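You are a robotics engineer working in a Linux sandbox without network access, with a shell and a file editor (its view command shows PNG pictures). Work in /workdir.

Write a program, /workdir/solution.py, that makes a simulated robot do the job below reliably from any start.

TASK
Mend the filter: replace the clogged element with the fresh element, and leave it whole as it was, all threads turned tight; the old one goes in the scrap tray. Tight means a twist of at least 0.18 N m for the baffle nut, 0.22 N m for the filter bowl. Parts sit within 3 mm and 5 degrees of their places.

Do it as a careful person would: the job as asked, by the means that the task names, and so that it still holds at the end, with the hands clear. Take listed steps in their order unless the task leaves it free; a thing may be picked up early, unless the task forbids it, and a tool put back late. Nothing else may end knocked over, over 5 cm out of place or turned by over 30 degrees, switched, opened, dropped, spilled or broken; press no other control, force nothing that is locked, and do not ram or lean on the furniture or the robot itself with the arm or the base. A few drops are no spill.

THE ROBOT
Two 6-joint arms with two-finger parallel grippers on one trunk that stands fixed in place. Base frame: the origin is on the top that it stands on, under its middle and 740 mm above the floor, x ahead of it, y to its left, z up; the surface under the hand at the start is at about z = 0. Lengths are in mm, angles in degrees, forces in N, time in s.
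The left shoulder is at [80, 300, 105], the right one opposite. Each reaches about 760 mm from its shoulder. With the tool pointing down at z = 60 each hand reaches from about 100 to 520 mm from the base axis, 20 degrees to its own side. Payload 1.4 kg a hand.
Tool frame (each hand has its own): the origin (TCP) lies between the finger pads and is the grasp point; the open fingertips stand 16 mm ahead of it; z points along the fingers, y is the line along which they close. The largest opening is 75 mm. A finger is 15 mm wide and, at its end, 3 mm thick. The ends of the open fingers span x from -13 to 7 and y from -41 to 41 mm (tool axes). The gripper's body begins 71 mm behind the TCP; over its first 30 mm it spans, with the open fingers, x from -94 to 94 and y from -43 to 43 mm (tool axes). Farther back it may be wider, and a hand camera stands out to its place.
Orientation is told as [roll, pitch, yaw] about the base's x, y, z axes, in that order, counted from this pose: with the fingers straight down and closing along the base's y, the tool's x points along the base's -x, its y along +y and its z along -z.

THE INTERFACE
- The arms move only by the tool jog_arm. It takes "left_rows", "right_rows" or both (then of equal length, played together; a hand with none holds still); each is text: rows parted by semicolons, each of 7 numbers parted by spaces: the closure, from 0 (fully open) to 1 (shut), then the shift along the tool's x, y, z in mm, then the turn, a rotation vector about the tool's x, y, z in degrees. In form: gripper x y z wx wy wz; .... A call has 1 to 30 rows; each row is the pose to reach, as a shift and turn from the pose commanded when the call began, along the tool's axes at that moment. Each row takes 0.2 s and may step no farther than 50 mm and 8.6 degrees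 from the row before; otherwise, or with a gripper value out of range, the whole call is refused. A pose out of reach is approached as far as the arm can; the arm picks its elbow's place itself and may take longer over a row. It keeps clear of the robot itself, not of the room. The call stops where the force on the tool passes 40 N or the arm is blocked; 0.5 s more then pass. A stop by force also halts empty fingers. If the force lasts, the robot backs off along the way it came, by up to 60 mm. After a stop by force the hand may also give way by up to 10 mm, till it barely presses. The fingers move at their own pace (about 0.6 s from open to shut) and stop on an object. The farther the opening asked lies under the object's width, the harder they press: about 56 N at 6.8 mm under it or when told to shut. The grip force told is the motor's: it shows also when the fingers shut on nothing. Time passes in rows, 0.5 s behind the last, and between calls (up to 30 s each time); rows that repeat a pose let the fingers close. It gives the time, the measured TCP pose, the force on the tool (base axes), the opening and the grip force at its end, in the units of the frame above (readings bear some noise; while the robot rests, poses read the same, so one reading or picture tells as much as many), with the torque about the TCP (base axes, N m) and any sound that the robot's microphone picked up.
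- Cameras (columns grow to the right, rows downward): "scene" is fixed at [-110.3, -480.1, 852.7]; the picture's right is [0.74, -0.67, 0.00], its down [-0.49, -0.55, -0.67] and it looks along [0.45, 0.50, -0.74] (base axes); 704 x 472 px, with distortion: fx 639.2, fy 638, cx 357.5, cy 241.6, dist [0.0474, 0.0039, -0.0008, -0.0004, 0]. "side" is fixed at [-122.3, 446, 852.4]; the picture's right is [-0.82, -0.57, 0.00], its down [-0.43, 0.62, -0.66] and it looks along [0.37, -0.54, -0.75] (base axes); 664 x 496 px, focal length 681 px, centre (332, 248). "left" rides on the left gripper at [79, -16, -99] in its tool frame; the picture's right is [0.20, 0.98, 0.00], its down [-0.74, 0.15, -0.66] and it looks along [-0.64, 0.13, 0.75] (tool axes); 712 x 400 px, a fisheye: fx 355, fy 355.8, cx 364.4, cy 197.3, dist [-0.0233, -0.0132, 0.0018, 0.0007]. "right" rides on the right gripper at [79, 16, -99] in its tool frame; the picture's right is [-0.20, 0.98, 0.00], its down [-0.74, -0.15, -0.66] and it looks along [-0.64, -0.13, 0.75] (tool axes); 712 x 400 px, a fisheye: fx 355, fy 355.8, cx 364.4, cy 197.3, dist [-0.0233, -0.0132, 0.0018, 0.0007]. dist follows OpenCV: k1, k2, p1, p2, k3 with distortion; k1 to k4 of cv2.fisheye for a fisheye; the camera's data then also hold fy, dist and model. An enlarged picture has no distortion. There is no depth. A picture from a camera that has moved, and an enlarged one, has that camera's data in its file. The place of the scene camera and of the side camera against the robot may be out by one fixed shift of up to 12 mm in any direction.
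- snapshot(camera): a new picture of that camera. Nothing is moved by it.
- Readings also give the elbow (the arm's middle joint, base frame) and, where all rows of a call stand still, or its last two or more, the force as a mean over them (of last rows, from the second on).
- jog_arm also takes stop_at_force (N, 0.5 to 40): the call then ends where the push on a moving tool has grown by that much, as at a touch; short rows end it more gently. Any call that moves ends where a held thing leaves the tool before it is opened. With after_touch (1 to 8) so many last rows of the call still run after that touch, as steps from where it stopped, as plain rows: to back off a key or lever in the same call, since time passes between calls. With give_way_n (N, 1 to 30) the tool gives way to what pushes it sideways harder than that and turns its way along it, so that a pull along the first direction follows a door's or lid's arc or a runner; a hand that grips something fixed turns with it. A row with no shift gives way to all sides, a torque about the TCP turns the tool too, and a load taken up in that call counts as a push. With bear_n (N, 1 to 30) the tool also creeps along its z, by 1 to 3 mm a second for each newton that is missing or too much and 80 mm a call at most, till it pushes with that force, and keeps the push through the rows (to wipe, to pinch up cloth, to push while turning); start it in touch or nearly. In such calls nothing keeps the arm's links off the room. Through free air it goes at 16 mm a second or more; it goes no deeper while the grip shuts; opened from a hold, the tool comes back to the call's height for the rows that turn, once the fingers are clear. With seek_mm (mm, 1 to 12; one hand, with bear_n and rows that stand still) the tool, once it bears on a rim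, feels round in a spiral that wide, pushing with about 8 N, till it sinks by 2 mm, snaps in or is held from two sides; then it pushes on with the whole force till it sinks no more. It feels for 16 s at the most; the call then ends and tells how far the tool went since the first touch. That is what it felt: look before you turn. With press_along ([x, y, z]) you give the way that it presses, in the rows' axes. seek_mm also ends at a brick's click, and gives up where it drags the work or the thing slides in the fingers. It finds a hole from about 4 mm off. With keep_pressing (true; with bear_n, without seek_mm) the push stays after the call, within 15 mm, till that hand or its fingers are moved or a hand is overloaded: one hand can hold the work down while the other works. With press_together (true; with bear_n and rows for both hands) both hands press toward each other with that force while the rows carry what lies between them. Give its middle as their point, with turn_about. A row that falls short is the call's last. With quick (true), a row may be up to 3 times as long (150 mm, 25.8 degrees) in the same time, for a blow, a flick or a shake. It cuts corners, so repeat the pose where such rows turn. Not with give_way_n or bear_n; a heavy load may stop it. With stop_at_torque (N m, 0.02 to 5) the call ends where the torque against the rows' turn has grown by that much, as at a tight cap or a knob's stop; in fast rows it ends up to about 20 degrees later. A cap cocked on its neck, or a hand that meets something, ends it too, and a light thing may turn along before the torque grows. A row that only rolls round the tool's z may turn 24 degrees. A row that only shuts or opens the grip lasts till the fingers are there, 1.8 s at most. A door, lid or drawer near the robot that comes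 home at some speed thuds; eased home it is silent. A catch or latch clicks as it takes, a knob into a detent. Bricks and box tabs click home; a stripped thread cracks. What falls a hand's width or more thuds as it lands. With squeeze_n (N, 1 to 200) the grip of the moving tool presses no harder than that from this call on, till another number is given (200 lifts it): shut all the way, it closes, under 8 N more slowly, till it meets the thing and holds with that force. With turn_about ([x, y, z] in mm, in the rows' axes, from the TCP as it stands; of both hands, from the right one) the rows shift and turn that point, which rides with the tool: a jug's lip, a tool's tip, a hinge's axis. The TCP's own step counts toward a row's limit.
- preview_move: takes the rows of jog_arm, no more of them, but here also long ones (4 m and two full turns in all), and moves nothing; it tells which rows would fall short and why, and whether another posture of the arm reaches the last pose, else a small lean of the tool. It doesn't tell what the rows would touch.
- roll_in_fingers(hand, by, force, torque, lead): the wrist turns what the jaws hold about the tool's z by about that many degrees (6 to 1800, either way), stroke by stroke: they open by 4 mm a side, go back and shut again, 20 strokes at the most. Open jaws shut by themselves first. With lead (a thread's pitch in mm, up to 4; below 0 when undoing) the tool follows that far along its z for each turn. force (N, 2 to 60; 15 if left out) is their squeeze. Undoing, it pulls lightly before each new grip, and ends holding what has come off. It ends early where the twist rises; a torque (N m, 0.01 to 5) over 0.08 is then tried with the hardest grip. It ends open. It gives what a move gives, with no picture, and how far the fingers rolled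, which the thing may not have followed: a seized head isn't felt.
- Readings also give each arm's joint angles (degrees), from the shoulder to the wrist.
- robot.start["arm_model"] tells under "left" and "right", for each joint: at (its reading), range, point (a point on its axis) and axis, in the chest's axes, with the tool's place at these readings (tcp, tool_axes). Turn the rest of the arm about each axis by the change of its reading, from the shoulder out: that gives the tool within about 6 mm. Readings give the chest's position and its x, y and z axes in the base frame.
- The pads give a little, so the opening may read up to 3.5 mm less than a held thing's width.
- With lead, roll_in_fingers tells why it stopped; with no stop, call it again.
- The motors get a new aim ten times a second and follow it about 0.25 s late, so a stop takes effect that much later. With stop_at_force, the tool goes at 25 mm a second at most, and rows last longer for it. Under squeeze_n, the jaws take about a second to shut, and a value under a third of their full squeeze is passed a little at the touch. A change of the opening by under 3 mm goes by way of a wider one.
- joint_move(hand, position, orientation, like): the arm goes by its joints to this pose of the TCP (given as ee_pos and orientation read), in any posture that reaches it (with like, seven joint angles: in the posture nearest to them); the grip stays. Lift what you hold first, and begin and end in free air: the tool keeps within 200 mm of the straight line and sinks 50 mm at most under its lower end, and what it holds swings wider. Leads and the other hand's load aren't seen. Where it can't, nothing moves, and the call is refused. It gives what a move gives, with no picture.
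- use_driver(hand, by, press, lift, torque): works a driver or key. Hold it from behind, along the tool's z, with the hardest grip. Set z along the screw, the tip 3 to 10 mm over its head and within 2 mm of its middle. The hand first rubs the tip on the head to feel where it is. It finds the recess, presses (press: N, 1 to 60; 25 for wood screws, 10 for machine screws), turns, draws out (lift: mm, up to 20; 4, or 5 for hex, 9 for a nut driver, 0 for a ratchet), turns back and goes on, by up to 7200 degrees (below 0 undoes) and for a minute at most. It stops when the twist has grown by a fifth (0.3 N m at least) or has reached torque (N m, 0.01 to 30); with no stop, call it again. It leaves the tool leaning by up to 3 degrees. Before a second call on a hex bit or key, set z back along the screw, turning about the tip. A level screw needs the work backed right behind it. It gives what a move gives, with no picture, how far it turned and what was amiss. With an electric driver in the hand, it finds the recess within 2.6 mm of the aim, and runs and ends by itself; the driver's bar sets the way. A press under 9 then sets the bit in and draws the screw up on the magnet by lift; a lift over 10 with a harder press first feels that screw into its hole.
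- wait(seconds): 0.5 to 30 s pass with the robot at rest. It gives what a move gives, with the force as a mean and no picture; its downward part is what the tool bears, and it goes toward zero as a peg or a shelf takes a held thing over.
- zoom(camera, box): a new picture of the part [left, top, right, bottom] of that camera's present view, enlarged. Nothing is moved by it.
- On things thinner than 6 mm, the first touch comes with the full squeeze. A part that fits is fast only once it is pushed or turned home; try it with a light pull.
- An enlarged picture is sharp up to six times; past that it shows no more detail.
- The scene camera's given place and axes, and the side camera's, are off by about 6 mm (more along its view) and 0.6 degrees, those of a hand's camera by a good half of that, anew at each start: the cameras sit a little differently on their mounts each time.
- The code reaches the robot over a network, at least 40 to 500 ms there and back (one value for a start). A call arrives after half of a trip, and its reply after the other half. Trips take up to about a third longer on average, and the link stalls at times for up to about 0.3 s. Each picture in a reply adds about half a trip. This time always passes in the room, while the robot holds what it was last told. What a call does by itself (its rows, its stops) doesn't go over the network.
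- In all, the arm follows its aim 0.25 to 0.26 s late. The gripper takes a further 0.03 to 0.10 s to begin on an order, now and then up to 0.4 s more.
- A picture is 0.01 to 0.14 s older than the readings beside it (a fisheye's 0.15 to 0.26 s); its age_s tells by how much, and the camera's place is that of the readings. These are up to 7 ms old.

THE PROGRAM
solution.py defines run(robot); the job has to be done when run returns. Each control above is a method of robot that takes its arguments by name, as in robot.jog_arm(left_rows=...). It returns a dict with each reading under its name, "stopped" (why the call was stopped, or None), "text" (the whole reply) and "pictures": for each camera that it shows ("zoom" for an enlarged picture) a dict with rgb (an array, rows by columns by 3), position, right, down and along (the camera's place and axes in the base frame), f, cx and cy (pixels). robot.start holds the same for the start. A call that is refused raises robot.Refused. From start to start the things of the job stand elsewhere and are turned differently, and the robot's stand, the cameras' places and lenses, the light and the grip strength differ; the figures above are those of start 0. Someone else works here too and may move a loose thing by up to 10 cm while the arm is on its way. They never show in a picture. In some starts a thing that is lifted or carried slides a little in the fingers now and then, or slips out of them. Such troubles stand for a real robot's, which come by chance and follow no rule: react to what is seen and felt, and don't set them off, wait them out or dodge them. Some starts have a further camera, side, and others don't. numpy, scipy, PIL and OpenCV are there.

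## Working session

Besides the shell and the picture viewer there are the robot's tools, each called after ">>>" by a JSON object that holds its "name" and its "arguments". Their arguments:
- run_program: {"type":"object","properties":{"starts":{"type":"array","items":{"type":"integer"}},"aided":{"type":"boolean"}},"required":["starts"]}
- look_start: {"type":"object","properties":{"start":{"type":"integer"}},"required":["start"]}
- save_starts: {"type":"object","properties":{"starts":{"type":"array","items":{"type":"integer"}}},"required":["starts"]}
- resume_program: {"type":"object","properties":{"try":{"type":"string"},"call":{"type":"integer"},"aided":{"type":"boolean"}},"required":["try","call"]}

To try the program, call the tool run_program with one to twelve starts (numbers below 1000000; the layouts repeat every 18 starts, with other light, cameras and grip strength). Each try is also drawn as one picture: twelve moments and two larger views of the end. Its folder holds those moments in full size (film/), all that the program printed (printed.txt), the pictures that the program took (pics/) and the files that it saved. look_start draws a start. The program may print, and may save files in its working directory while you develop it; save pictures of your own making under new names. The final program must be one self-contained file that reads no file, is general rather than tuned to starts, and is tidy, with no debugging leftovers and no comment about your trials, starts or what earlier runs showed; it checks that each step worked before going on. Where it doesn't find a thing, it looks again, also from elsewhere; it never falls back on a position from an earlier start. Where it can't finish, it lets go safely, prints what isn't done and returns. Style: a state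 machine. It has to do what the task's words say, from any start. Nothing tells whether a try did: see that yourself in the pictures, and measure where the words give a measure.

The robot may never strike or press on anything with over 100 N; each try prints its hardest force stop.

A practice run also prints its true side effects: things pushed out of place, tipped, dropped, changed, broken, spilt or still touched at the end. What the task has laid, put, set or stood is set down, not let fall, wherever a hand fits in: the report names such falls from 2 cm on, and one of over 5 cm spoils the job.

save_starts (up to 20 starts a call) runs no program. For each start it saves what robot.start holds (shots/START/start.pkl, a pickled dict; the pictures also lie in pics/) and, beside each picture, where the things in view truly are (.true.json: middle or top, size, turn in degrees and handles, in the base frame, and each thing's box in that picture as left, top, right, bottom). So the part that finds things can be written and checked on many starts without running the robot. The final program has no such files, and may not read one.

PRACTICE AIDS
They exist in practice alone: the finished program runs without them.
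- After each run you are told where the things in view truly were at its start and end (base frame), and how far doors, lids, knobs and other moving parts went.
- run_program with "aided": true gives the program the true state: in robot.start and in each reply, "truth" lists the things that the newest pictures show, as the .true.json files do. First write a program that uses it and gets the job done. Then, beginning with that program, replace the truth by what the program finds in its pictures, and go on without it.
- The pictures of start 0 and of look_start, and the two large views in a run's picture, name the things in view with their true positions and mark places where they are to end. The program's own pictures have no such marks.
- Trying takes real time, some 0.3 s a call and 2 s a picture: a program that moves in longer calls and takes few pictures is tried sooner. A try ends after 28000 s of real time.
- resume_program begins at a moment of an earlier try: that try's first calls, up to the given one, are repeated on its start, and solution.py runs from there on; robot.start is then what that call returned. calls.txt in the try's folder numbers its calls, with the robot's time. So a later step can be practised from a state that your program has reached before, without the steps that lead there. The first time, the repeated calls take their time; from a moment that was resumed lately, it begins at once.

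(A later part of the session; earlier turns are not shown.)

```bash
cd /workdir/dev/src; cat 03_*.py 04_*.py
```

```text
# ---------------------------------------------------------------- things
# Each thing is described in a frame at the middle of its foot, z up.

Blob = namedtuple("Blob", "colour height radius")
# A way to rest on the table: the slant of the axis, the height of the middle, and the turns that look different.
Rest = namedtuple("Rest", "slant level yaws")


class Thread(namedtuple("Thread", "pitch length torque")):
    @property
    def whole(self):
        """The turn from its first catch to its seat."""
        return 360 * self.length / self.pitch


@dataclass(eq=False)
class Thing:
    """Something on the table: its solids, how it looks, and its pose if that is known."""
    name: str
    solids: list
    edges: object = None     # gives the edge samples that an eye at some point would see
    blob: Blob = None        # the patch of colour by which it is first spotted
    rests: tuple = (Rest(0, 0, np.arange(-90, 90, 6.0)),)
    height: float = 0.0
    frame: np.ndarray = None

    @property
    def middle(self):
        return apply(self.frame, [self.height / 2 * Z])[0]

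    def resting(self, rest, middle, yaw):
        """Its pose when it rests in some way with its middle at a point."""
        return upright(middle, yaw) @ pose(axes=rotation(rest.slant * Y)) @ pose(-self.height / 2 * Z)

    def mark_height(self, rest):
        """The height of its patch of colour when it rests in some way."""
        return rest.level + (self.blob.height - self.height / 2) * np.cos(np.radians(rest.slant))

    def own_distance(self, points):
        return np.minimum.reduce([solid(points) for solid in self.solids])

    def distance(self, points):
        return self.own_distance(local(self.frame, points))


@dataclass(eq=False)
class Part(Thing):
    """A round part of the filter that the hands take up."""
    radius: float = 0.0
    grip: float = 0.0        # the TCP's height over its foot when it is gripped
    width: float = 0.0       # the opening read when it is gripped
    waist: tuple = ()        # the height and the width at which it is gripped when it has fallen over
    squeeze: float = 0.0
    seat: float = 0.0        # its foot's height when it is home on the filter
    clear: float = 0.0       # its foot's height when it is lifted clear of the filter
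    thread: Thread = None
    reversible: bool = False  # its two ends are alike
    mounted: bool = False
    backed_off: float = 0.0  # how far it is turned back from its seat

    @property
    def fallen(self):
        return slant(self.frame) > 45

    @property
    def opening(self):
        return min(self.width + 26, FULL_OPENING)

    @property
    def lift(self):
        """How far over its grip the open fingers are well clear of it."""
        return max(self.height - self.grip + FINGERTIP + (0 if self.mounted else 10), 45)

    @property
    def level(self):
        """Its foot's height on the filter."""
        if not self.thread:
            return self.seat
        return self.seat + np.clip(self.backed_off / 360 * self.thread.pitch, 0, self.thread.length)

    def hold(self, tilt):
        """The tool's pose in its frame when fingers that lean by tilt grip it."""
        corner_dip = 0.12 * max(abs(tilt) - 14, 0)
        return tool_pose((self.grip - PAD + corner_dip) * Z, 0.0, tilt) @ pose(-PAD * Z)

    def alike_frames(self):
        """The frames that describe its pose equally well."""
        end_for_end = displacement([0, 0, 0, 180, 0, 0], self.height / 2 * Z)
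        return [self.frame, self.frame @ end_for_end] if self.reversible else [self.frame]

    def skin(self):
        """Points all over it."""
        rim = self.radius * heading(np.arange(0, 360, 30.0))
        return np.concatenate([rim + level * Z for level in np.linspace(0, self.height, 4)] + [[0 * Z]])


def filter_edges(eye):
    """The base plate, its four bolt heads and the two brass ports."""
    edges = []
    for out, along, half, length in ((X, Y, 43.0, 67), (-X, Y, 43.0, 67), (Y, X, 68.1, 42), (-Y, X, 68.1, 42)):
        ahead, up = unit(np.array([eye @ out - half, eye[2] - 5]))
        if not 0.03 < ahead < 0.5:  # seen at a grazing angle, the edge melts into its shadow
            middle = out * (half + 1.5 * up) + Z * ((1.5 if ahead > 0.03 else 8.5) - 1.5 * ahead)
            edges.append(line(middle - length * along, middle + length * along, out, DARK, 3.9))
    corners = 5.5 * heading(np.arange(7) * 60.0)
    for bolt in grid([-33, 33], [-58, 58], [14.5]):
        edges += [line(bolt + a, bolt + b, a + b, BRIGHT) for a, b in zip(corners, corners[1:])]
    along_y = pose(28.3 * Z, rotation(-90 * X))
    for low in (-51, 39):
        edges.append(moved_edges(along_y, flanks(5.8, low, low + 12, BRASS, local(along_y, eye))))
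    return np.concatenate(edges)


def ring_edges(eye):
    """The blue ring at the foot of the bowl."""
    return np.concatenate([end_rim(28.8, 0.2, -1, BLUE, eye), flanks(29.0, 1, 17, BLUE, eye)])


def whole_filter_edges(eye):
    return np.concatenate([filter_edges(eye), moved_edges(pose(50 * Z), ring_edges(eye))])


def bowl_edges(eye):
    """The ring, which shows all round through the dome, the dome's outline and the brass drain on top."""
    aside, above = np.hypot(*eye[:2]), eye[2] - 62
    if aside < 0.25 * above:  # from straight above, the dome hides the ring
        return np.concatenate([circle(27.9, 62, PALE), circle(5.2, 85, GOLD)])
    bore = end_rim(24.5, 16.1, -1, BLUE, eye) * [1, 1, 1, 1, 1, 1, -1, -1, -1, 1]
    drain = end_rim(4.5, 85, -1, GOLD, eye)
    dome = flanks(27.8, 30, 62, PALE, eye)
    return np.concatenate([ring_edges(eye), end_rim(28.9, 17.2, 1, BLUE, eye), bore, dome, drain, drain])


def nut_edges(eye):
    outline = np.concatenate([end_rim(17, 0.2, -1, DARK, eye), end_rim(17, 3.5, 1, DARK, eye),
                              flanks(12.3, 5, 16, DARK, eye), end_rim(12.5, 17.2, 1, DARK, eye)])
    # Black does not show against black: keep only what stands against the background.
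    behind = outline[:, None, :3] + unit(outline[:, :3] - eye)[:, None] * np.arange(2, 40.0)[:, None]
    body = np.minimum(cylinder(17, 0, 4)(behind), cylinder(12.3, 0, 18)(behind))
    return np.concatenate([outline[(body > -0.5).all(1)], circle(3.2, 17.6 if eye[2] > 9 else 0.2, EITHER)])


def element_edges(eye, layer):
    """The outline of a filter element, and the end that faces the eye with its hole."""
    edges = [flanks(14.7, 3, 37, layer, eye)]
    for height, facing in ((0.5, -1), (39.5, 1)):
        if (eye[2] - height) * facing > 0.3 * np.hypot(*eye[:2]):
            edges += [circle(14.9, height, EITHER), circle(8.0, height - 0.5 * facing, EITHER)]
        else:
            edges.append(end_rim(15, height, facing, layer, eye))
    return np.concatenate(edges)


def tray_edges(eye):
    edges = []
    for out, along, half, length in ((X, Y, 55, 58), (-X, Y, 55, 58), (Y, X, 70, 43), (-Y, X, 70, 43)):
        middle = out * half + Z * (2 if eye @ out > half else 24)
        edges.append(line(middle - length * along, middle + length * along, out, RED, 5.0))
    return np.concatenate(edges)


BOARD_FOOT, BOARD_TOP = np.array([-96.0, 0, 0]), np.array([48.0, 0, 263])


def board_distance(points):
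    """The leaflet's board leans back over its base; the space under it and a margin beside it count as solid."""
    facing = unit(np.cross(BOARD_TOP - BOARD_FOOT, Y))
    return np.maximum((points - BOARD_FOOT) @ facing, block(97, 225, -50, 265)(points))


def leaflet_edges(eye=None):
    """The board's outline: paler than the table and, higher up, brighter than the room."""
    up, middle = BOARD_TOP - BOARD_FOOT, (BOARD_FOOT + BOARD_TOP) / 2
    edges = [line(BOARD_FOOT - 210 * Y, BOARD_FOOT + 210 * Y, -X, PALE, 18),
             line(BOARD_TOP - 210 * Y, BOARD_TOP + 210 * Y, up, BRIGHT, 25)]
    for side in (-210 * Y, 210 * Y):
        edges += [line(BOARD_FOOT + side, middle + side, side, PALE, 30),
                  line(middle + side, BOARD_TOP + side, side, BRIGHT, 30)]
    edges = np.concatenate(edges)
    edges[:, 6:9] = unit(edges[:, 6:9])
    return edges


def make_filter():
    solids = [block(45, 70, 0, 10), block(36, 30, 0, 24), block(28, 28, 0, 44), block(6, 53, 22, 34),
              block(10, 36, 18, 38), cylinder(29.5, 44, 50), cylinder(24, 50, 60), cylinder(3, 50, 100)]
    return Thing("filter", solids, filter_edges, Blob("blue", 62, 28))


def make_tray():
    solids = [block(55, 70, 0, 4), lambda p: np.maximum(block(55, 70, 0, 25)(p), -block(49, 64, -50, 99)(p))]
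    return Thing("scrap tray", solids, tray_edges, Blob("red", 12, 50))


def make_bowl():
    solids = [cylinder(29, 0, 18), cylinder(28, 0, 80), cylinder(6, 0, 97)]
    fallen = (91, 28.3), (106, 33.5), (121, 37.0), (136, 39.0)  # lying, or propped up against something
    rests = Rest(0, 48.5, np.zeros(1)), *(Rest(*rest, np.arange(0, 360, 15.0)) for rest in fallen)
    return Part("filter bowl", solids, bowl_edges, Blob("blue", 12, 28), rests, height=97, radius=29,
                grip=39, width=55, waist=(29, 55), squeeze=30, seat=50, clear=116,
                thread=Thread(pitch=2.0, length=6.0, torque=0.38), mounted=True)


def make_nut():
    solids = [cylinder(17, 0, 4), cylinder(12.3, 0, 18)]
    rests = Rest(0, 9, np.zeros(1)), Rest(108, 14.5, np.arange(0, 360, 20.0)), Rest(180, 9, np.zeros(1))
    return Part("baffle nut", solids, nut_edges, Blob("black", 8, 16), rests, height=18, radius=17,
                grip=23.5, width=24.4, waist=(2, 33.5), squeeze=25, seat=90, clear=108,
                thread=Thread(pitch=1.0, length=6.0, torque=0.34), mounted=True)


def make_element(name, colour, layer, mounted):
    rests = Rest(0, 20, np.zeros(1)), Rest(90, 15, np.arange(0, 180, 15.0))
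    return Part(name, [cylinder(14.6, 0, 40)], lambda eye: element_edges(eye, layer), Blob(colour, 22, 16), rests,
                height=40, radius=15, grip=32, width=29, waist=(22, 29), squeeze=18, seat=50, clear=108,
                reversible=True, mounted=mounted)


# ---------------------------------------------------------------- arms

class Chain:
    """The kinematics of one arm as its joint readings tell them."""

    def __init__(self, model, chest):
        self.moving = [i for i, axis in enumerate(model["axis"]) if any(axis)]
        self.home = np.array(model["at"], float)[self.moving]
        self.limits = np.array(model["range"], float)[self.moving]
        self.points = apply(chest, model["point"])[self.moving]
        self.axes = unit(np.array(model["axis"], float)[self.moving]) @ chest[:3, :3].T
        self.tool = chest @ pose(model["tcp"], Rotation.from_matrix(np.array(model["tool_axes"]).T).as_matrix())
        self.base = self.points[0] * [1, 1, 0]

    def forward(self, angles):
        """For rows of joint angles: the tool poses, the joints' places and the tool's Jacobians."""
        link = np.eye(4)
        points, axes = [], []
        for point, axis, angle in zip(self.points, self.axes, (angles - self.home).T):
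            link = link @ pose(point, rotation(np.outer(angle, axis))) @ pose(-point)
            points.append(link[:, :3, :3] @ point + link[:, :3, 3])
            axes.append(link[:, :3, :3] @ axis)
        tools, points, axes = link @ self.tool, np.stack(points, 1), np.stack(axes, 1)
        shifts = np.radians(np.cross(axes, tools[:, None, :3, 3] - points))
        return tools, points, np.concatenate([shifts, axes], 2).swapaxes(1, 2)

    def inverse(self, tools):
        """Joint angles for tool poses, and which of the poses they do reach."""
        angles = np.tile(self.home, (len(tools), 1))
        swing = bearing(tools[:, :3, 3] - self.base)
        angles[:, 0] = swing * np.sign(self.axes[0, 2])
        angles[:, -1] = wrapped(yaw_of(tools) - swing) * np.sign(self.axes[-1, 2])
        for _ in range(14):
            now, _, jacobian = self.forward(angles)
            error = difference(tools, now)
            if np.abs(error).max() < 0.01:
                break
            transposed = jacobian.swapaxes(1, 2)
            step = np.linalg.solve(transposed @ jacobian + 1e-3 * np.eye(6), transposed @ error[..., None])[..., 0]
            angles += step / np.maximum(1, np.abs(step).max(1, keepdims=True) / 25)
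        return angles, np.abs(error).max(1) < 0.5


ERROR_SPREAD = spread_of(*[2.5] * 6, 15, 15, 6, *[0.7] * 3, *[0.2] * 3)
PLAY = slice(9, 15)
ELBOW_ROOM = 180.0
GIVE = 2.1  # how far the arm yields to each newton of an upward push


def finger_thickness(z):
    return 3 + 0.29 * (14 - z)


def finger_back(z):
    return -5 - 0.85 * (FINGERTIP - z)


def finger_distance(points, opening):
    """Roughly the signed distance of points, in tool axes, from the two wedge-shaped fingers and their rail."""
    x, y, z = points[..., 0], np.abs(points[..., 1]) - opening / 2, points[..., 2]
    faces = [x - 7, 0.76 * (finger_back(z) - x), -y, y - finger_thickness(z), z - FINGERTIP, -90 - z]
    return np.minimum(np.maximum.reduce(faces), block(51, 46, -110, -63)(points + 43 * X))


def finger_edges(opening):
    edges = []
    for side in (1, -1):
        def at(x, out, z):
            return [x, side * (opening / 2 + out), z]
        edges += [line(at(-7.6, 0.1, 13), at(-35.7, 1.2, -20), Z - X, DARK, 1.5),
                  line(at(7, 3.1, 13), at(7, 7.2, -10), side * Y, DARK, 1.0),
                  line(at(7, 9.4, -16), at(7, 17.7, -36), side * Y, DARK, 1.5),
                  line(at(6.5, 0.5, 16), at(6.5, 1.7, 16), Z, DARK, 0.3),
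                  line(at(5, 0, 15.4), at(-3, 0, 15.4), Z, DARK, 1.0)]
    return np.concatenate(edges)


def hand_points(opening, camera):
    """Points, in tool axes, all over the fingers, the gripper's body, and its camera on a boom."""
    fingers = [(x, side * (opening / 2 + out), z)
               for z in (16, 6, -6, -20, -36, -54, -71) for side in (1, -1) for out in (0, finger_thickness(z))
               for x in np.linspace(7, finger_back(z), 2 + int((16 - z) / 25))]
    return np.r_[fingers, grid(np.linspace(-94, 6, 6), span(43, 21.5), [-71]), grid([-96, 8], span(45, 45), [-100]),
                 np.linspace([0, 0, -105], camera[:3, 3], 4), apply(camera, grid([-16, 16], [-16, 16], [2, -30]))]


class Hand:
    """One arm with its gripper and camera, moved in true poses.

    Its errors are an offset for each joint, a shift of its base, and some play that changes as
    it moves. They are kept in a Kalman filter, which is fed with pictures of the air filter.
    """

    def __init__(self, robot, side):
        start = robot.start
        self.robot, self.side = robot, side
        self.chain = Chain(start["arm_model"][side], pose(start["chest position"], np.array(start["chest axes"]).T))
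        self.errors, self.spread = np.zeros(15), ERROR_SPREAD.copy()
        self.angles = self.chain.home
        self.closure = 0.0
        self.gape = FULL_OPENING  # how wide the fingers were opened last
        self.pressed_to = np.inf  # the height that was commanded last, if the tool bears on something above it
        self.load = None   # the part in the fingers
        self.hold = None   # the tool's pose in that part's frame
        self.read(start)
        self.mount = np.linalg.inv(self.reading) @ camera_frame(start["pictures"][side])
        self.lens = View(start["pictures"][side], np.eye(4), np.ones(3))
        self.gains = []    # the white balances of its wide views
        inward = -np.sign(self.chain.base[1])
        self.rest = tool_pose(self.chain.base + 200 * heading(-45 * inward) + 145 * Z, -45 * inward)
        self.lookouts = [tool_pose(self.chain.base + 200 * heading(5 * inward) + 145 * Z, yaw * inward)
                         for yaw in (100, 60, 15)]

    def read(self, reply):
        axes = Rotation.from_euler("xyz", reply[self.side + "_orientation"], degrees=True).as_matrix()
        self.reading = pose(reply[self.side + "_ee_pos"], axes @ FINGERS_DOWN)
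        self.opening = reply[self.side + "_gripper_width"]
        self.twist = reply[self.side + "_moment"][2]
        angles = self.chain.inverse(self.reading[None])[0][0]
        kept = np.exp(-np.linalg.norm(angles - self.angles) / 40)
        self.errors[PLAY] *= kept
        self.spread[PLAY] *= kept
        self.spread[:, PLAY] *= kept
        self.spread[PLAY, PLAY] += (1 - kept ** 2) * ERROR_SPREAD[PLAY, PLAY]
        self.angles = angles
        self.locate()

    def locate(self):
        tools, _, jacobians = self.chain.forward(self.angles[None] + self.errors[:6])
        self.tool = pose(tools[0, :3, 3] + self.errors[6:9] + self.errors[9:12],
                         rotation(self.errors[12:]) @ tools[0, :3, :3])
        self.sensitivity = np.c_[jacobians[0], np.eye(6)[:, :3], np.eye(6)]
        if self.load:
            self.load.frame = self.tool @ np.linalg.inv(self.hold)

    def tool_spread(self):
        return self.sensitivity @ self.spread @ self.sensitivity.T

    def learn(self, fit):
        """Take in a fit in which a fixed thing seemed displaced about the TCP: in truth the tool is."""
        before = self.tool_spread()
        gain = self.spread @ self.sensitivity.T @ np.linalg.inv(before)
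        seen = np.linalg.inv(displacement(fit.change, self.tool[:3, 3])) @ self.tool
        self.spread -= gain @ (before - fit.spread) @ gain.T
        for _ in range(2):
            self.errors += gain @ difference(seen, self.tool)
            self.locate()

    def find_fingers(self, views):
        """Tell from the fingers' outline in some views where the camera really sits on the hand."""
        edges, fits = finger_edges(self.opening), []
        for view in views:
            tool = view.frame @ np.linalg.inv(self.mount)
            shifts = grid(span(15, 1), span(15, 1), span(20, 4)) @ view.frame[:3, :3].T
            shift = shifts[contrasts(view, moved_edges(tool, edges), pose(shifts), 1.0).argmax()]
            fit = fit_edges(view, lambda frame: moved_edges(frame, edges), tool, spread_of(5, 5, 5, 0.35, 0.35, 0.35),
                            view.eye, np.r_[shift, 0, 0, 0])
            if fit.quality > 0.65:
                fits.append(difference(np.linalg.inv(fit.frame) @ view.frame, self.mount))
        if fits:
            self.mount = displacement(np.median(fits, 0), self.mount[:3, 3]) @ self.mount
        return bool(fits)

    def take(self, part, frame):
        """Note that the fingers hold a part that has this pose."""
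        hold = np.linalg.inv(frame) @ self.tool
        self.load, self.hold = part, upright(0 * Z, -yaw_of(hold)) @ hold
        self.locate()

    def finger_distance(self, points):
        return finger_distance(local(self.tool, points), self.opening)

    def solve(self, tools):
        """The joint readings at which the tool truly has these poses, and how far they are from the joints' ends."""
        plain = pose(tools[:, :3, 3] - self.errors[6:9] - self.errors[9:12],
                     rotation(-self.errors[12:]) @ tools[:, :3, :3])
        angles, reached = self.chain.inverse(plain)
        angles = angles - self.errors[:6]
        margin = np.minimum(angles - self.chain.limits[:, 0], self.chain.limits[:, 1] - angles)
        return angles, np.where(reached, (margin - [5, 5, 20, 2.5, 5, 5]).min(1), -100)

    def joints_at(self, tools):
        angles, slack = self.solve(tools)
        return self.chain.forward(angles + self.errors[:6])[1] + self.errors[6:9], slack

    def azimuth(self, point):
        return bearing(point - self.chain.base)

    def yaw_at(self, tools):
        """The yaw of tool poses, counted on from the way that the arm points."""
        swing = self.azimuth(tools[..., :3, 3])
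        return swing + wrapped(yaw_of(tools) - swing)

    @property
    def yaw(self):
        return self.yaw_at(self.tool)

    def within_reach(self, tool, spare=0.0):
        """The same pose, leaning away from the shoulder no more than the wrist's range calls for."""
        pivot = (tool @ np.linalg.inv(self.hold) if self.load else tool)[:3, 3]
        turns = np.outer(np.arange(0, 40, 1.5), np.cross(heading(self.azimuth(pivot)), Z))
        leaning = displacement(np.c_[0 * turns, turns], pivot) @ tool
        slack = np.minimum(self.solve(leaning)[1], self.solve(raised(leaning, 5))[1])
        return leaning[np.minimum(slack, spare + 0.1).argmax()] if slack.max() > 0 else tool

    def at_ease(self, tool):
        """Nearly the same pose, where the arm has room to pass: not close to its shoulder, and within reach."""
        cramp = max(ELBOW_ROOM - np.linalg.norm((tool[:3, 3] - self.chain.base)[:2]), 0)
        return self.within_reach(pose(cramp * heading(self.azimuth(tool[:3, 3]))) @ tool, 2.0)

    def between(self, start, goal, step):
        """Poses along the straight way between two, near enough to each other for one row each."""
        ends = np.array([start, goal])
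        yaws = self.yaw_at(ends)
        leans = turn_of(rotation(np.outer(-yaws, Z)) @ ends[:, :3, :3] @ FINGERS_DOWN)
        turn = np.hypot(yaws[1] - yaws[0], np.linalg.norm(leans[1] - leans[0]))
        count = int(np.ceil(max(np.linalg.norm(goal[:3, 3] - start[:3, 3]) / step, turn / 7.7, 1e-3)))
        share = (np.arange(count)[:, None] + 1) / count
        position, yaw, lean = (a + share * (b - a) for a, b in (ends[:, :3, 3], yaws, leans))
        return pose(position, rotation(yaw * Z) @ rotation(lean) @ FINGERS_DOWN)

    def rows_to(self, readings):
        """Shifts and turns from the pose last commanded; the turns go on smoothly past half a turn."""
        commanded = raised(self.reading, min(self.pressed_to - self.reading[2, 3], 0))
        steps = np.linalg.inv(commanded) @ readings
        turns = turn_of(steps)
        for before, turn in zip(turns, turns[1:]):
            if np.linalg.norm(turn - before) > 180:
                turn -= 360 * unit(turn)
        return np.c_[steps[:, :3, 3], turns]

    def in_words(self, rows):
        text = "; ".join(" ".join(f"{value:.3f}" for value in (self.closure, *row)) for row in rows)
        return {self.side + "_rows": text}

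    def preview(self, tools):
        """What the robot says of a way through true poses; it knows where it would meet itself."""
        readings = self.chain.forward(self.solve(tools)[0])[0]
        return self.robot.preview_move(**self.in_words(self.rows_to(readings)))["text"]

    def passes(self, tools):
        """Through how many of some true poses the robot would get."""
        short = re.search(r"fall short: row (\d+)", self.preview(tools))
        return int(short[1]) - 1 if short else len(tools)

    def follow(self, tools, hold=1, **options):
        """Move through true poses, one in each row; gives why the arm stopped, or None."""
        readings = self.chain.forward(self.solve(tools)[0])[0]
        for first in range(0, len(readings), 23):
            rows = self.rows_to(readings[first:first + 23])
            stopped = self.jog(np.r_[rows, np.tile(rows[-1], (hold, 1))], **options)
            miss = difference(readings[first:first + 23][-1], self.reading)
            if not stopped and first + 23 < len(readings) and np.linalg.norm(miss / [25, 25, 25, 6, 6, 6]) > 1:
                stopped = "it has fallen short"
            if stopped:
                return stopped
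        return None

    def jog(self, rows, **options):
        reply = self.robot.jog_arm(**self.in_words(rows), **options)
        self.read(reply)
        if "bear_n" in options and not reply["stopped"]:
            self.pressed_to = self.reading[2, 3] - GIVE * np.clip(reply[self.side + "_ft_force"][2], 0, 9)
        elif rows.any() or reply["stopped"]:
            self.pressed_to = np.inf
        return reply["stopped"]

    def go(self, goal, step=20.0, **options):
        """Move straight to a true pose."""
        return self.follow(self.between(self.tool, goal, step), **options)

    def settle(self, goal, tolerance):
        """Make up for the joints' friction, which leaves the tool short of its goal."""
        for _ in range(2):
            miss = difference(goal, self.tool)
            if np.linalg.norm(miss[:3]) > tolerance or np.linalg.norm(miss[3:5]) > tolerance:
                self.go(goal)

    def bear(self, force):
        """The options for a move in which the tool keeps pushing straight down."""
        return {"bear_n": force, "press_along": [round(float(v), 3) for v in -self.tool[2, :3]]}

    def open(self, width):
        self.gape, self.closure, self.load = width, 1 - width / FULL_OPENING, None
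        self.jog(np.zeros((1, 6)))

    def close(self, squeeze):
        self.closure = 1.0
        self.jog(np.zeros((1, 6)), squeeze_n=squeeze)

    def snapshot(self):
        picture = self.robot.snapshot(camera=self.side)["pictures"][self.side]
        view = View(picture, self.tool @ self.mount)
        self.gains.append(view.gain)
        return view

    def zoom(self, points):
        """An enlarged view of some points, or the whole view where they lie outside it."""
        pixels = self.lens.project(local(self.tool @ self.mount, points))
        low, high = pixels.min(0) - 8, pixels.max(0) + 8
        excess = np.maximum(high - low - 440, 0) / 2
        low, high = np.maximum(low + excess, 0), np.minimum(high - excess, self.lens.size)
        if (high - low).min() < 20:
            return self.snapshot()
        picture = self.robot.zoom(camera=self.side, box=[int(v) for v in (*low, *high)])["pictures"]["zoom"]
        return View(picture, self.tool @ self.mount, np.median(self.gains, 0) if self.gains else None)
```

```bash
cd /workdir/dev/src; cat 05_*.py
```

```text
# ---------------------------------------------------------------- the scene

LINK_RADIUS = 50.0
FAIR_FIT = 0.45
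GOOD_FIT = 0.55
SURE_FIT = 0.7
CLEAR_FIT = 0.82
ROOMY = 14.0
TILTS = (-35, -25, -15, 0, 7, 14, 21, 28, 35, 42)
DETOURS = sorted((rise + abs(aside) / 2, rise, aside) for rise, aside in grid((0, 15, 35, 60, 90), span(120, 60)))

# A way for a hand to have a part: the part's pose, and the tool's pose in the part's frame.
Stance = namedtuple("Stance", "merit hand frame hold")


def excess_tilt(hold):
    """By how much the fingers would lean farther than they can, if the part that they hold were upright."""
    return tilt_of(hold) - np.clip(tilt_of(hold), TILTS[0], TILTS[-1])


def ranked(stances):
    return sorted(stances, key=lambda stance: -stance.merit)


def link_points(joints, tools):
    """Points along the upper arm, and from the elbow by the wrist's outlying motor to the gripper's body."""
    body, wrist = np.moveaxis(apply(tools, [[-44, 0, -125], [-44, 0, -180]]), -2, 0)
    motor = wrist + 45 * unit((wrist - joints[..., 0, :]) * [1, 1, 0])
    upper = np.linspace(joints[..., 1, :], joints[..., 2, :], 12, axis=-2)
    lower = np.concatenate([np.linspace(joints[..., 2, :], joints[..., 3, :], 7, axis=-2),
                            np.linspace(joints[..., 4, :], body, 3, axis=-2), motor[..., None, :]], -2)
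    return upper, lower


def least_gap(a, b):
    return np.linalg.norm(a[..., :, None, :] - b[..., None, :, :], axis=-1).min((-1, -2))


class Scene:
    """What is known of the things on the table; finds them in views and finds ways between them."""

    def __init__(self, hands):
        self.hands = hands
        self.filter, self.tray = make_filter(), make_tray()
        self.bowl, self.nut = make_bowl(), make_nut()
        self.clogged = make_element("clogged element", "brown", DARK, mounted=True)
        self.fresh = make_element("fresh element", "white", WHITE, mounted=False)
        self.leaflet = Thing("leaflet", [board_distance], leaflet_edges)
        self.ruled_out = defaultdict(list)  # places where a close look did not show a thing
        self.parts = [self.bowl, self.nut, self.clogged, self.fresh]
        self.things = [self.filter, self.tray, self.leaflet, *self.parts,
                       Thing("mast", [cylinder(48, 0, 90), cylinder(28, 0, 800)], frame=pose())]
        self.things += [Thing("shoulder", [cylinder(45, 0, 140), block(38, 102, 0, 6)], frame=pose(hand.chain.base))
                        for hand in hands]

    def distance(self, points, without=()):
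        return np.minimum.reduce([thing.distance(points) for thing in self.things
                                  if thing.frame is not None and thing not in without])

    def assembly(self):
        return [self.filter] + [part for part in self.parts if part.mounted]

    def on_axis(self, height):
        return self.filter.frame[:3, 3] + height * Z

    def tray_floor(self):
        return self.tray.frame[:3, 3] * [1, 1, 0] + 4 * Z

    def holder(self, part):
        return next((hand for hand in self.hands if hand.load is part), None)

    def in_tray(self, part):
        if part.mounted or self.holder(part) or self.tray.frame is None:
            return False
        return (np.abs(local(self.tray.frame, part.middle)) < [42, 57, 38]).all()

    def loose_parts(self):
        """The parts that are known to rest on the table."""
        return [part for part in self.parts if part.frame is not None and not part.mounted
                and not self.holder(part) and not self.in_tray(part)]

    def mount(self, part):
        part.mounted, part.frame = True, upright(self.on_axis(part.level))

    # ------------------------------------------------------------ seeing

    def cover(self, points, thing):
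        """The signed distance of points from all that is known and could hide a thing."""
        fingers = [hand.finger_distance(points) for hand in self.hands]
        return np.minimum.reduce([self.distance(points, [thing]), *fingers])

    def edges_seen(self, view, thing, edges=None):
        """Gives, for a pose of the thing, its edges that nothing known hides in the view."""
        def edges_at(frame):
            def solid(points):
                if thing is self.bowl:  # it is transparent
                    return self.cover(points, thing)
                return np.minimum(self.cover(points, thing), thing.own_distance(local(frame, points)))
            own = (edges or thing.edges)(local(frame, view.eye))
            return unhidden(moved_edges(frame, own), view.eye, solid)
        return edges_at

    def match(self, view, thing, frames, reach, edges=None, on_table=True):
        """Fit a thing that has about one of some poses, give or take a reach across the view."""
        edges_at, step = self.edges_seen(view, thing, edges), max(reach / 9, 1.5)
        sight = unit(view.eye - frames[0][:3, 3])
        aside = unit(np.cross(Z, sight))
        ahead = np.cross(aside, Z) / max(sight[2], 0.4) if on_table else np.cross(aside, sight)
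        shifts = pose(grid(span(reach, step), span(reach, step)) @ [aside, ahead])
        starts = []
        for frame in frames:
            seen = edges_at(frame)
            if len(seen) >= 15:
                scores = contrasts(view, seen, shifts, step) * np.sqrt(len(seen))
                starts.append((scores.max(), shifts[scores.argmax()] @ frame))
        best = None
        for _, start in sorted(starts, key=lambda scored: -scored[0])[:3]:
            fit_from = partial(fit_edges, view, edges_at, start, spread_of(8, 8, 5, 2, 2, 8), start[:3, 3])
            fits = [fit_from()]
            if 0.25 < fits[0].quality < CLEAR_FIT:  # it may have stuck at a wrong distance
                nearer = np.r_[view.eye - fits[0].frame[:3, 3], 0, 0, 0]
                fits += [fit_from(fits[0].change + share * nearer) for share in (0.025, -0.025, 0.05, -0.05)]
            best = max([best, *fits], key=lambda fit: fit.count if fit else -1)
            if best.quality > CLEAR_FIT:
                break
        return best if best and best.quality > GOOD_FIT and best.count >= 25 else None

    def patches(self, view, thing):
        """Places on the table where a view shows a patch like the thing's that nothing known accounts for."""
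        spots = view.blobs(*thing.blob)
        free = np.zeros(len(spots), bool)
        for rest in thing.rests:
            marks = view.at_height(spots + thing.blob.height * Z, max(thing.mark_height(rest), 15))
            rays = marks[:, None] + (view.eye - marks)[:, None] * np.linspace(0, 1, 120)[:, None]
            free |= ((self.distance(marks, [thing]) > 5) & (self.leaflet.distance(marks) > 18)
                     & (self.cover(rays, thing).min(1) > (0 if thing in self.parts else -25)))
        ruled_out = self.ruled_out[thing]
        return [spot for spot in spots[free] if all(np.linalg.norm(spot - other) > 30 for other in ruled_out)]

    def identify(self, view, thing, spots, edges=None):
        """The pose of a thing whose patch lies over one of some spots, and the quality of that fit."""
        best, found = 0.0, (None, 0.0)
        for rest in thing.rests:
            frames = thing.resting(rest, rest.level * Z, rest.yaws)
            marks = apply(frames, [thing.blob.height * Z])[:, 0]
            for spot in spots:
                shifts = view.at_height(spot + thing.blob.height * Z, thing.mark_height(rest)) - marks
                fit = self.match(view, thing, pose(shifts) @ frames, thing.blob.radius, edges)
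                merit = fit and (fit.quality - 0.08 * bool(rest.slant)) * fit.count ** 0.3
                if fit and merit > best:
                    middle = apply(fit.frame, [thing.height / 2 * Z])[0] * [1, 1, 0] + rest.level * Z
                    if self.distance(middle, [thing]) > rest.level / 3 and self.leaflet.distance(middle) > 22:
                        best, found = merit, (thing.resting(rest, middle, yaw_of(fit.frame)), fit.quality)
            if found[1] > CLEAR_FIT:
                break
        return found

    def spot(self, view, thing, least=SURE_FIT, edges=None):
        """Take a thing's place from a view; tells whether the view shows it."""
        frame, quality = self.identify(view, thing, self.patches(view, thing)[:4], edges)
        if quality > least:
            thing.frame = frame
        return quality > least

    def confirm(self, view, thing):
        """Refine a thing's pose from a close view; tells whether it rests about as it was thought to."""
        fit = self.match(view, thing, [thing.frame], 18)
        if not fit:
            return False
        if fit.quality < CLEAR_FIT and len(thing.rests) > 1:
            frame, quality = self.identify(view, thing, self.patches(view, thing)[:1])
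            if quality > fit.quality + 0.08 and abs(slant(frame) - slant(thing.frame)) > 45:
                return False
        rest = min(thing.rests, key=lambda rest: abs(rest.slant - slant(thing.frame)))
        yaw = yaw_of(fit.frame if len(rest.yaws) > 1 else thing.frame)
        middle = apply(fit.frame, [thing.height / 2 * Z])[0]
        thing.frame = thing.resting(rest, middle * [1, 1, 0] if thing is self.tray else middle, yaw)
        return True

    def level_on_filter(self, view, part):
        """The height at which a view shows a part's foot on the filter's axis, or None."""
        edges_at = self.edges_seen(view, part)
        fits = [fit_edges(view, edges_at, upright(self.on_axis(part.seat + rise)), spread_of(0.7, 0.7, 3, 1, 1, 0.1),
                          self.on_axis(part.seat), reaches=REACHES[1:]) for rise in (0, 4, 8)]
        fit = max(fits, key=lambda fit: fit.quality)
        return fit.frame[2, 3] if fit.quality > FAIR_FIT and fit.count >= 20 else None

    def correct(self, hand, view, edges=None):
        """Teach a hand its errors from its view of the filter; tells whether the filter was seen."""
        doubt, tcp = np.sqrt(hand.tool_spread().diagonal()), hand.tool[:3, 3]
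        reach = 3 * np.hypot(doubt[:2].max(), np.radians(doubt[3:].max()) * np.linalg.norm(tcp - self.on_axis(0)))
        frames = self.filter.frame @ upright(0 * Z, span(6 if reach > 30 else 0, 6))
        rough = None
        for farther in np.unique(np.clip([reach, 3 * reach], 7, 54)):
            trial = self.match(view, self.filter, frames, farther, edges, on_table=False)
            rough = trial if trial and not (rough and rough.count > trial.count) else rough
            if rough and rough.quality > SURE_FIT:
                break
        if not rough:
            return False
        guess = difference(rough.frame @ np.linalg.inv(self.filter.frame) @ hand.tool, hand.tool)
        for leniency in (0.06, 0.08, 0.14):
            fit = fit_edges(view, self.edges_seen(view, self.filter, edges), self.filter.frame, hand.tool_spread(),
                            tcp, guess, (1.2, 0.8))
            if fit.quality > rough.quality - leniency:
                hand.learn(fit)
                view.frame = hand.tool @ hand.mount
                return True
            hand.spread *= 4  # the picture shows that the hand was too sure of itself
        hand.spread /= 64
        return False

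    def gauge(self, hand):
        """See how far a hand's load has slid in the fingers; tells whether it was seen."""
        part, axes = hand.load, hand.tool[:3, :3]
        view = hand.zoom(apply(raised(part.frame, np.array([5, -20])), 1.2 * part.skin()).reshape(-1, 3))
        edges_at = self.edges_seen(view, part)
        slides = pose(grid(span(6, 1), [0], np.arange(-4, 32.0)) @ axes.T)
        start = slides[contrasts(view, edges_at(part.frame), slides, 1.0).argmax()] @ part.frame
        both = np.kron(np.eye(2), axes)
        fit = fit_edges(view, edges_at, start, both @ spread_of(1.5, 0.7, 2, 1, 1, 0.1) @ both.T,
                        apply(hand.tool, [PAD * Z])[0], reaches=REACHES[1:])
        if fit.quality > GOOD_FIT:
            hand.take(part, fit.frame)
        return fit.quality > GOOD_FIT

    def find_leaflet(self, views, about, reach, step):
        """Lay the board's outline over all views at once, allowing each camera a little error."""
        axes = span(reach, step), span(1.4 * reach, 1.2 * step), span(reach / 7, step / 2.4)
        trials = grid(*axes)
        frames = about @ upright(trials * [1, 1, 0], trials[:, 2])
        total = 0
        for view in views:
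            scores = contrasts(view, moved_edges(about, leaflet_edges()), frames @ np.linalg.inv(about), 0.8 * step)
            scores = scores.reshape([len(axis) for axis in axes])
            total = total + scores + maximum_filter(scores, 3)
        self.leaflet.frame = frames[total.argmax()]

    # ------------------------------------------------------------ keeping clear

    def clearance(self, hand, tools, opening, without=(), working=False):
        """For each tool pose, the least gap between the arm with its load and anything else.

        Where the hand is to work, joints that are near their ends count like a narrow gap.
        """
        joints, slack = hand.joints_at(tools)
        upper, lower = link_points(joints, tools)
        points = apply(tools, hand_points(opening, hand.mount))
        without = [*without, hand.load]
        gaps = [self.distance(points, without).min(1), points[..., 2].min(1) + 12,
                self.distance(lower, without).min(1) - LINK_RADIUS, least_gap(points[:, -18:], upper) - 34]
        if hand.load:
            gaps.append(self.distance(apply(tools @ np.linalg.inv(hand.hold), hand.load.skin()), without).min(1) + 6)
        for other in self.hands:
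            if other is not hand:
                links = np.concatenate([*link_points(other.joints_at(other.rest[None])[0][0], other.rest),
                                        apply(other.rest, [[0, 0, -30], [-50, 0, -70], [60, 0, -95]])])
                gaps += [least_gap(points[:, ::3], links) - LINK_RADIUS, least_gap(lower, links) - 2 * LINK_RADIUS]
        return np.minimum.reduce(gaps + [6 + 2.5 * slack if working else np.where(slack > -1.5, np.inf, -100)])

    def stances(self, hand, part, hold, foot):
        """The ways in which a hand can stand a part on a spot or take it from there, the roomiest first."""
        on_filter = np.linalg.norm((foot - self.on_axis(0))[:2]) < 15 and foot[2] > 30
        if on_filter and part.thread:
            low, high, gap = self.stroke(hand, part, hold)
            merit = min((high - low) / 10 - 2, gap) - max(abs(tilt_of(hold)) - 14, 0)
            return [Stance(merit, hand, upright(foot, low if part.mounted else high), hold)] if merit > 0 else []
        frames = upright(foot, hand.azimuth(foot) + span(90, 10))
        merits = self.room(hand, part, frames @ hold, part.clear - part.seat if on_filter else 45,
                           self.assembly() if on_filter else [])
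        return ranked(Stance(merit, hand, frame, hold) for merit, frame in zip(merits, frames) if merit > 0)

    def fallen_stances(self, hand, part):
        """The ways in which a hand can grip a fallen part across; the farther it can then right it, the better."""
        stances = []
        for frame in part.alike_frames():
            waist, lie = apply(frame, [part.waist[0] * Z])[0], yaw_of(frame)
            yaws = [lie, lie + 180] if slant(frame) < 150 else hand.azimuth(waist) + span(90, 30)
            tools = np.array([tool_pose(waist, yaw, tilt) @ pose(-PAD * Z) for yaw, tilt in product(yaws, TILTS)])
            holds, merits = np.linalg.inv(frame) @ tools, self.room(hand, part, tools, 45)
            stances += [Stance(min(merit, ROOMY) - 0.3 * abs(excess_tilt(hold)), hand, frame, hold)
                        for hold, merit in zip(holds, merits) if merit > 0]
        return stances

    def room(self, hand, part, tools, rise, without=()):
        """The merits of tool poses at which a hand is to work on a part and from which it is to rise."""
        both = np.concatenate([tools, raised(tools, rise)])
        gaps = self.clearance(hand, both, part.opening, [part, *without], working=True).reshape(2, -1).min(0)
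        aside = np.abs(wrapped(yaw_of(tools) - hand.azimuth(tools[:, :3, 3])))
        return np.minimum(gaps, 12 + 0.2 * np.minimum(gaps - 12, 40)) - 0.03 * aside

    def stroke(self, hand, part, hold):
        """The yaws between which a hand can turn a part on the filter and lift it off, and the least gap."""
        yaws = hand.azimuth(self.on_axis(0)) + span(88, 8)
        heights = np.array([part.seat, part.seat + part.thread.length + 4, part.clear])
        tools = upright(self.on_axis(heights[:, None, None]), yaws) @ hold
        gaps = self.clearance(hand, tools.reshape(-1, 4, 4), part.opening, self.assembly(), working=True).reshape(3, -1)
        options = [(yaws[first], yaws[last], min(gaps[:2, first:last + 1].min(), gaps[2, last] + 6))
                   for first, last in combinations(range(len(yaws)), 2) if last - first > 4]
        return max(options, key=lambda o: (o[1] - o[0]) / 10 + 1.5 * min(o[2], 10) + 10 * min(o[2], 0))

    def route(self, hand, goal, wanted, then):
        """Tool poses that lead up, across and down to a goal, no higher or wider than need be, or None.

        The robot must also be able to go on from the goal through some further poses.
        """
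        start = hand.tool
        way = (goal - start)[:3, 3] * [1, 1, 0]
        opening = hand.opening if hand.load else hand.gape
        best_cost, best = np.inf, None
        for detour, rise, aside in DETOURS:
            if detour >= best_cost:
                break
            level = max(start[2, 3], goal[2, 3]) + rise
            ends = [raised(end, level - end[2, 3]) for end in (start, goal)]
            across = hand.between(*ends, 5.0)
            middle = pose(aside * np.cross(Z, unit(way))) @ across[(len(across) - 1) // 2]
            corners = [start, *map(hand.at_ease, (ends[0], middle, ends[1])), goal]
            tools = np.concatenate([hand.between(a, b, 18.0) for a, b in zip(corners, corners[1:])
                                    if np.abs(difference(a, b)).max() > 0.5] + [goal[None]])
            gaps = self.clearance(hand, tools, opening)
            allowed = min(3.0, max(gaps[0] - 2, -90), max(gaps[-1] - 2, -30))
            cost = detour + 0.5 * (np.maximum(wanted - gaps, 0) ** 2).sum()
            if gaps.min() >= allowed and cost < best_cost:
                trial = np.array([*tools[::len(tools) // (29 - len(then)) + 1], goal, *then])
                failing = len(trial) - hand.passes(trial)
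                if not failing:
                    best_cost, best = cost, tools
                elif failing <= len(then):
                    break
        return best

    def parking(self, hand, hold):
        """Ways for a hand to set its load down on bare table, near the filter and far from the other parts."""
        part = hand.load
        spots = grid(np.arange(100, 420, 15.0), span(360, 15), [0])
        reach = np.linalg.norm(spots - hand.chain.base, axis=1)
        low = self.distance(spots + 3 * Z, [part])
        room = self.distance(spots + 30 * Z, [part, self.leaflet])
        merits = (np.minimum(low, 70) + np.minimum(room, 115) - 0.25 * np.linalg.norm(spots - self.on_axis(0), axis=1)
                  - 0.5 * np.maximum(np.abs(reach - 260) - 50, 0))
        for other in self.loose_parts():
            apart = 120 + max(part.height, other.height)
            merits -= 0.5 * np.maximum(apart - np.linalg.norm(spots - other.middle, axis=1), 0)
        best = [index for index in np.argsort(-merits) if low[index] > part.radius + 20][:90:5]
        return ranked(stance._replace(merit=min(stance.merit, ROOMY) + 0.1 * merits[index]) for index in best
                      for stance in self.stances(hand, part, hold, spots[index])[:3])
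```

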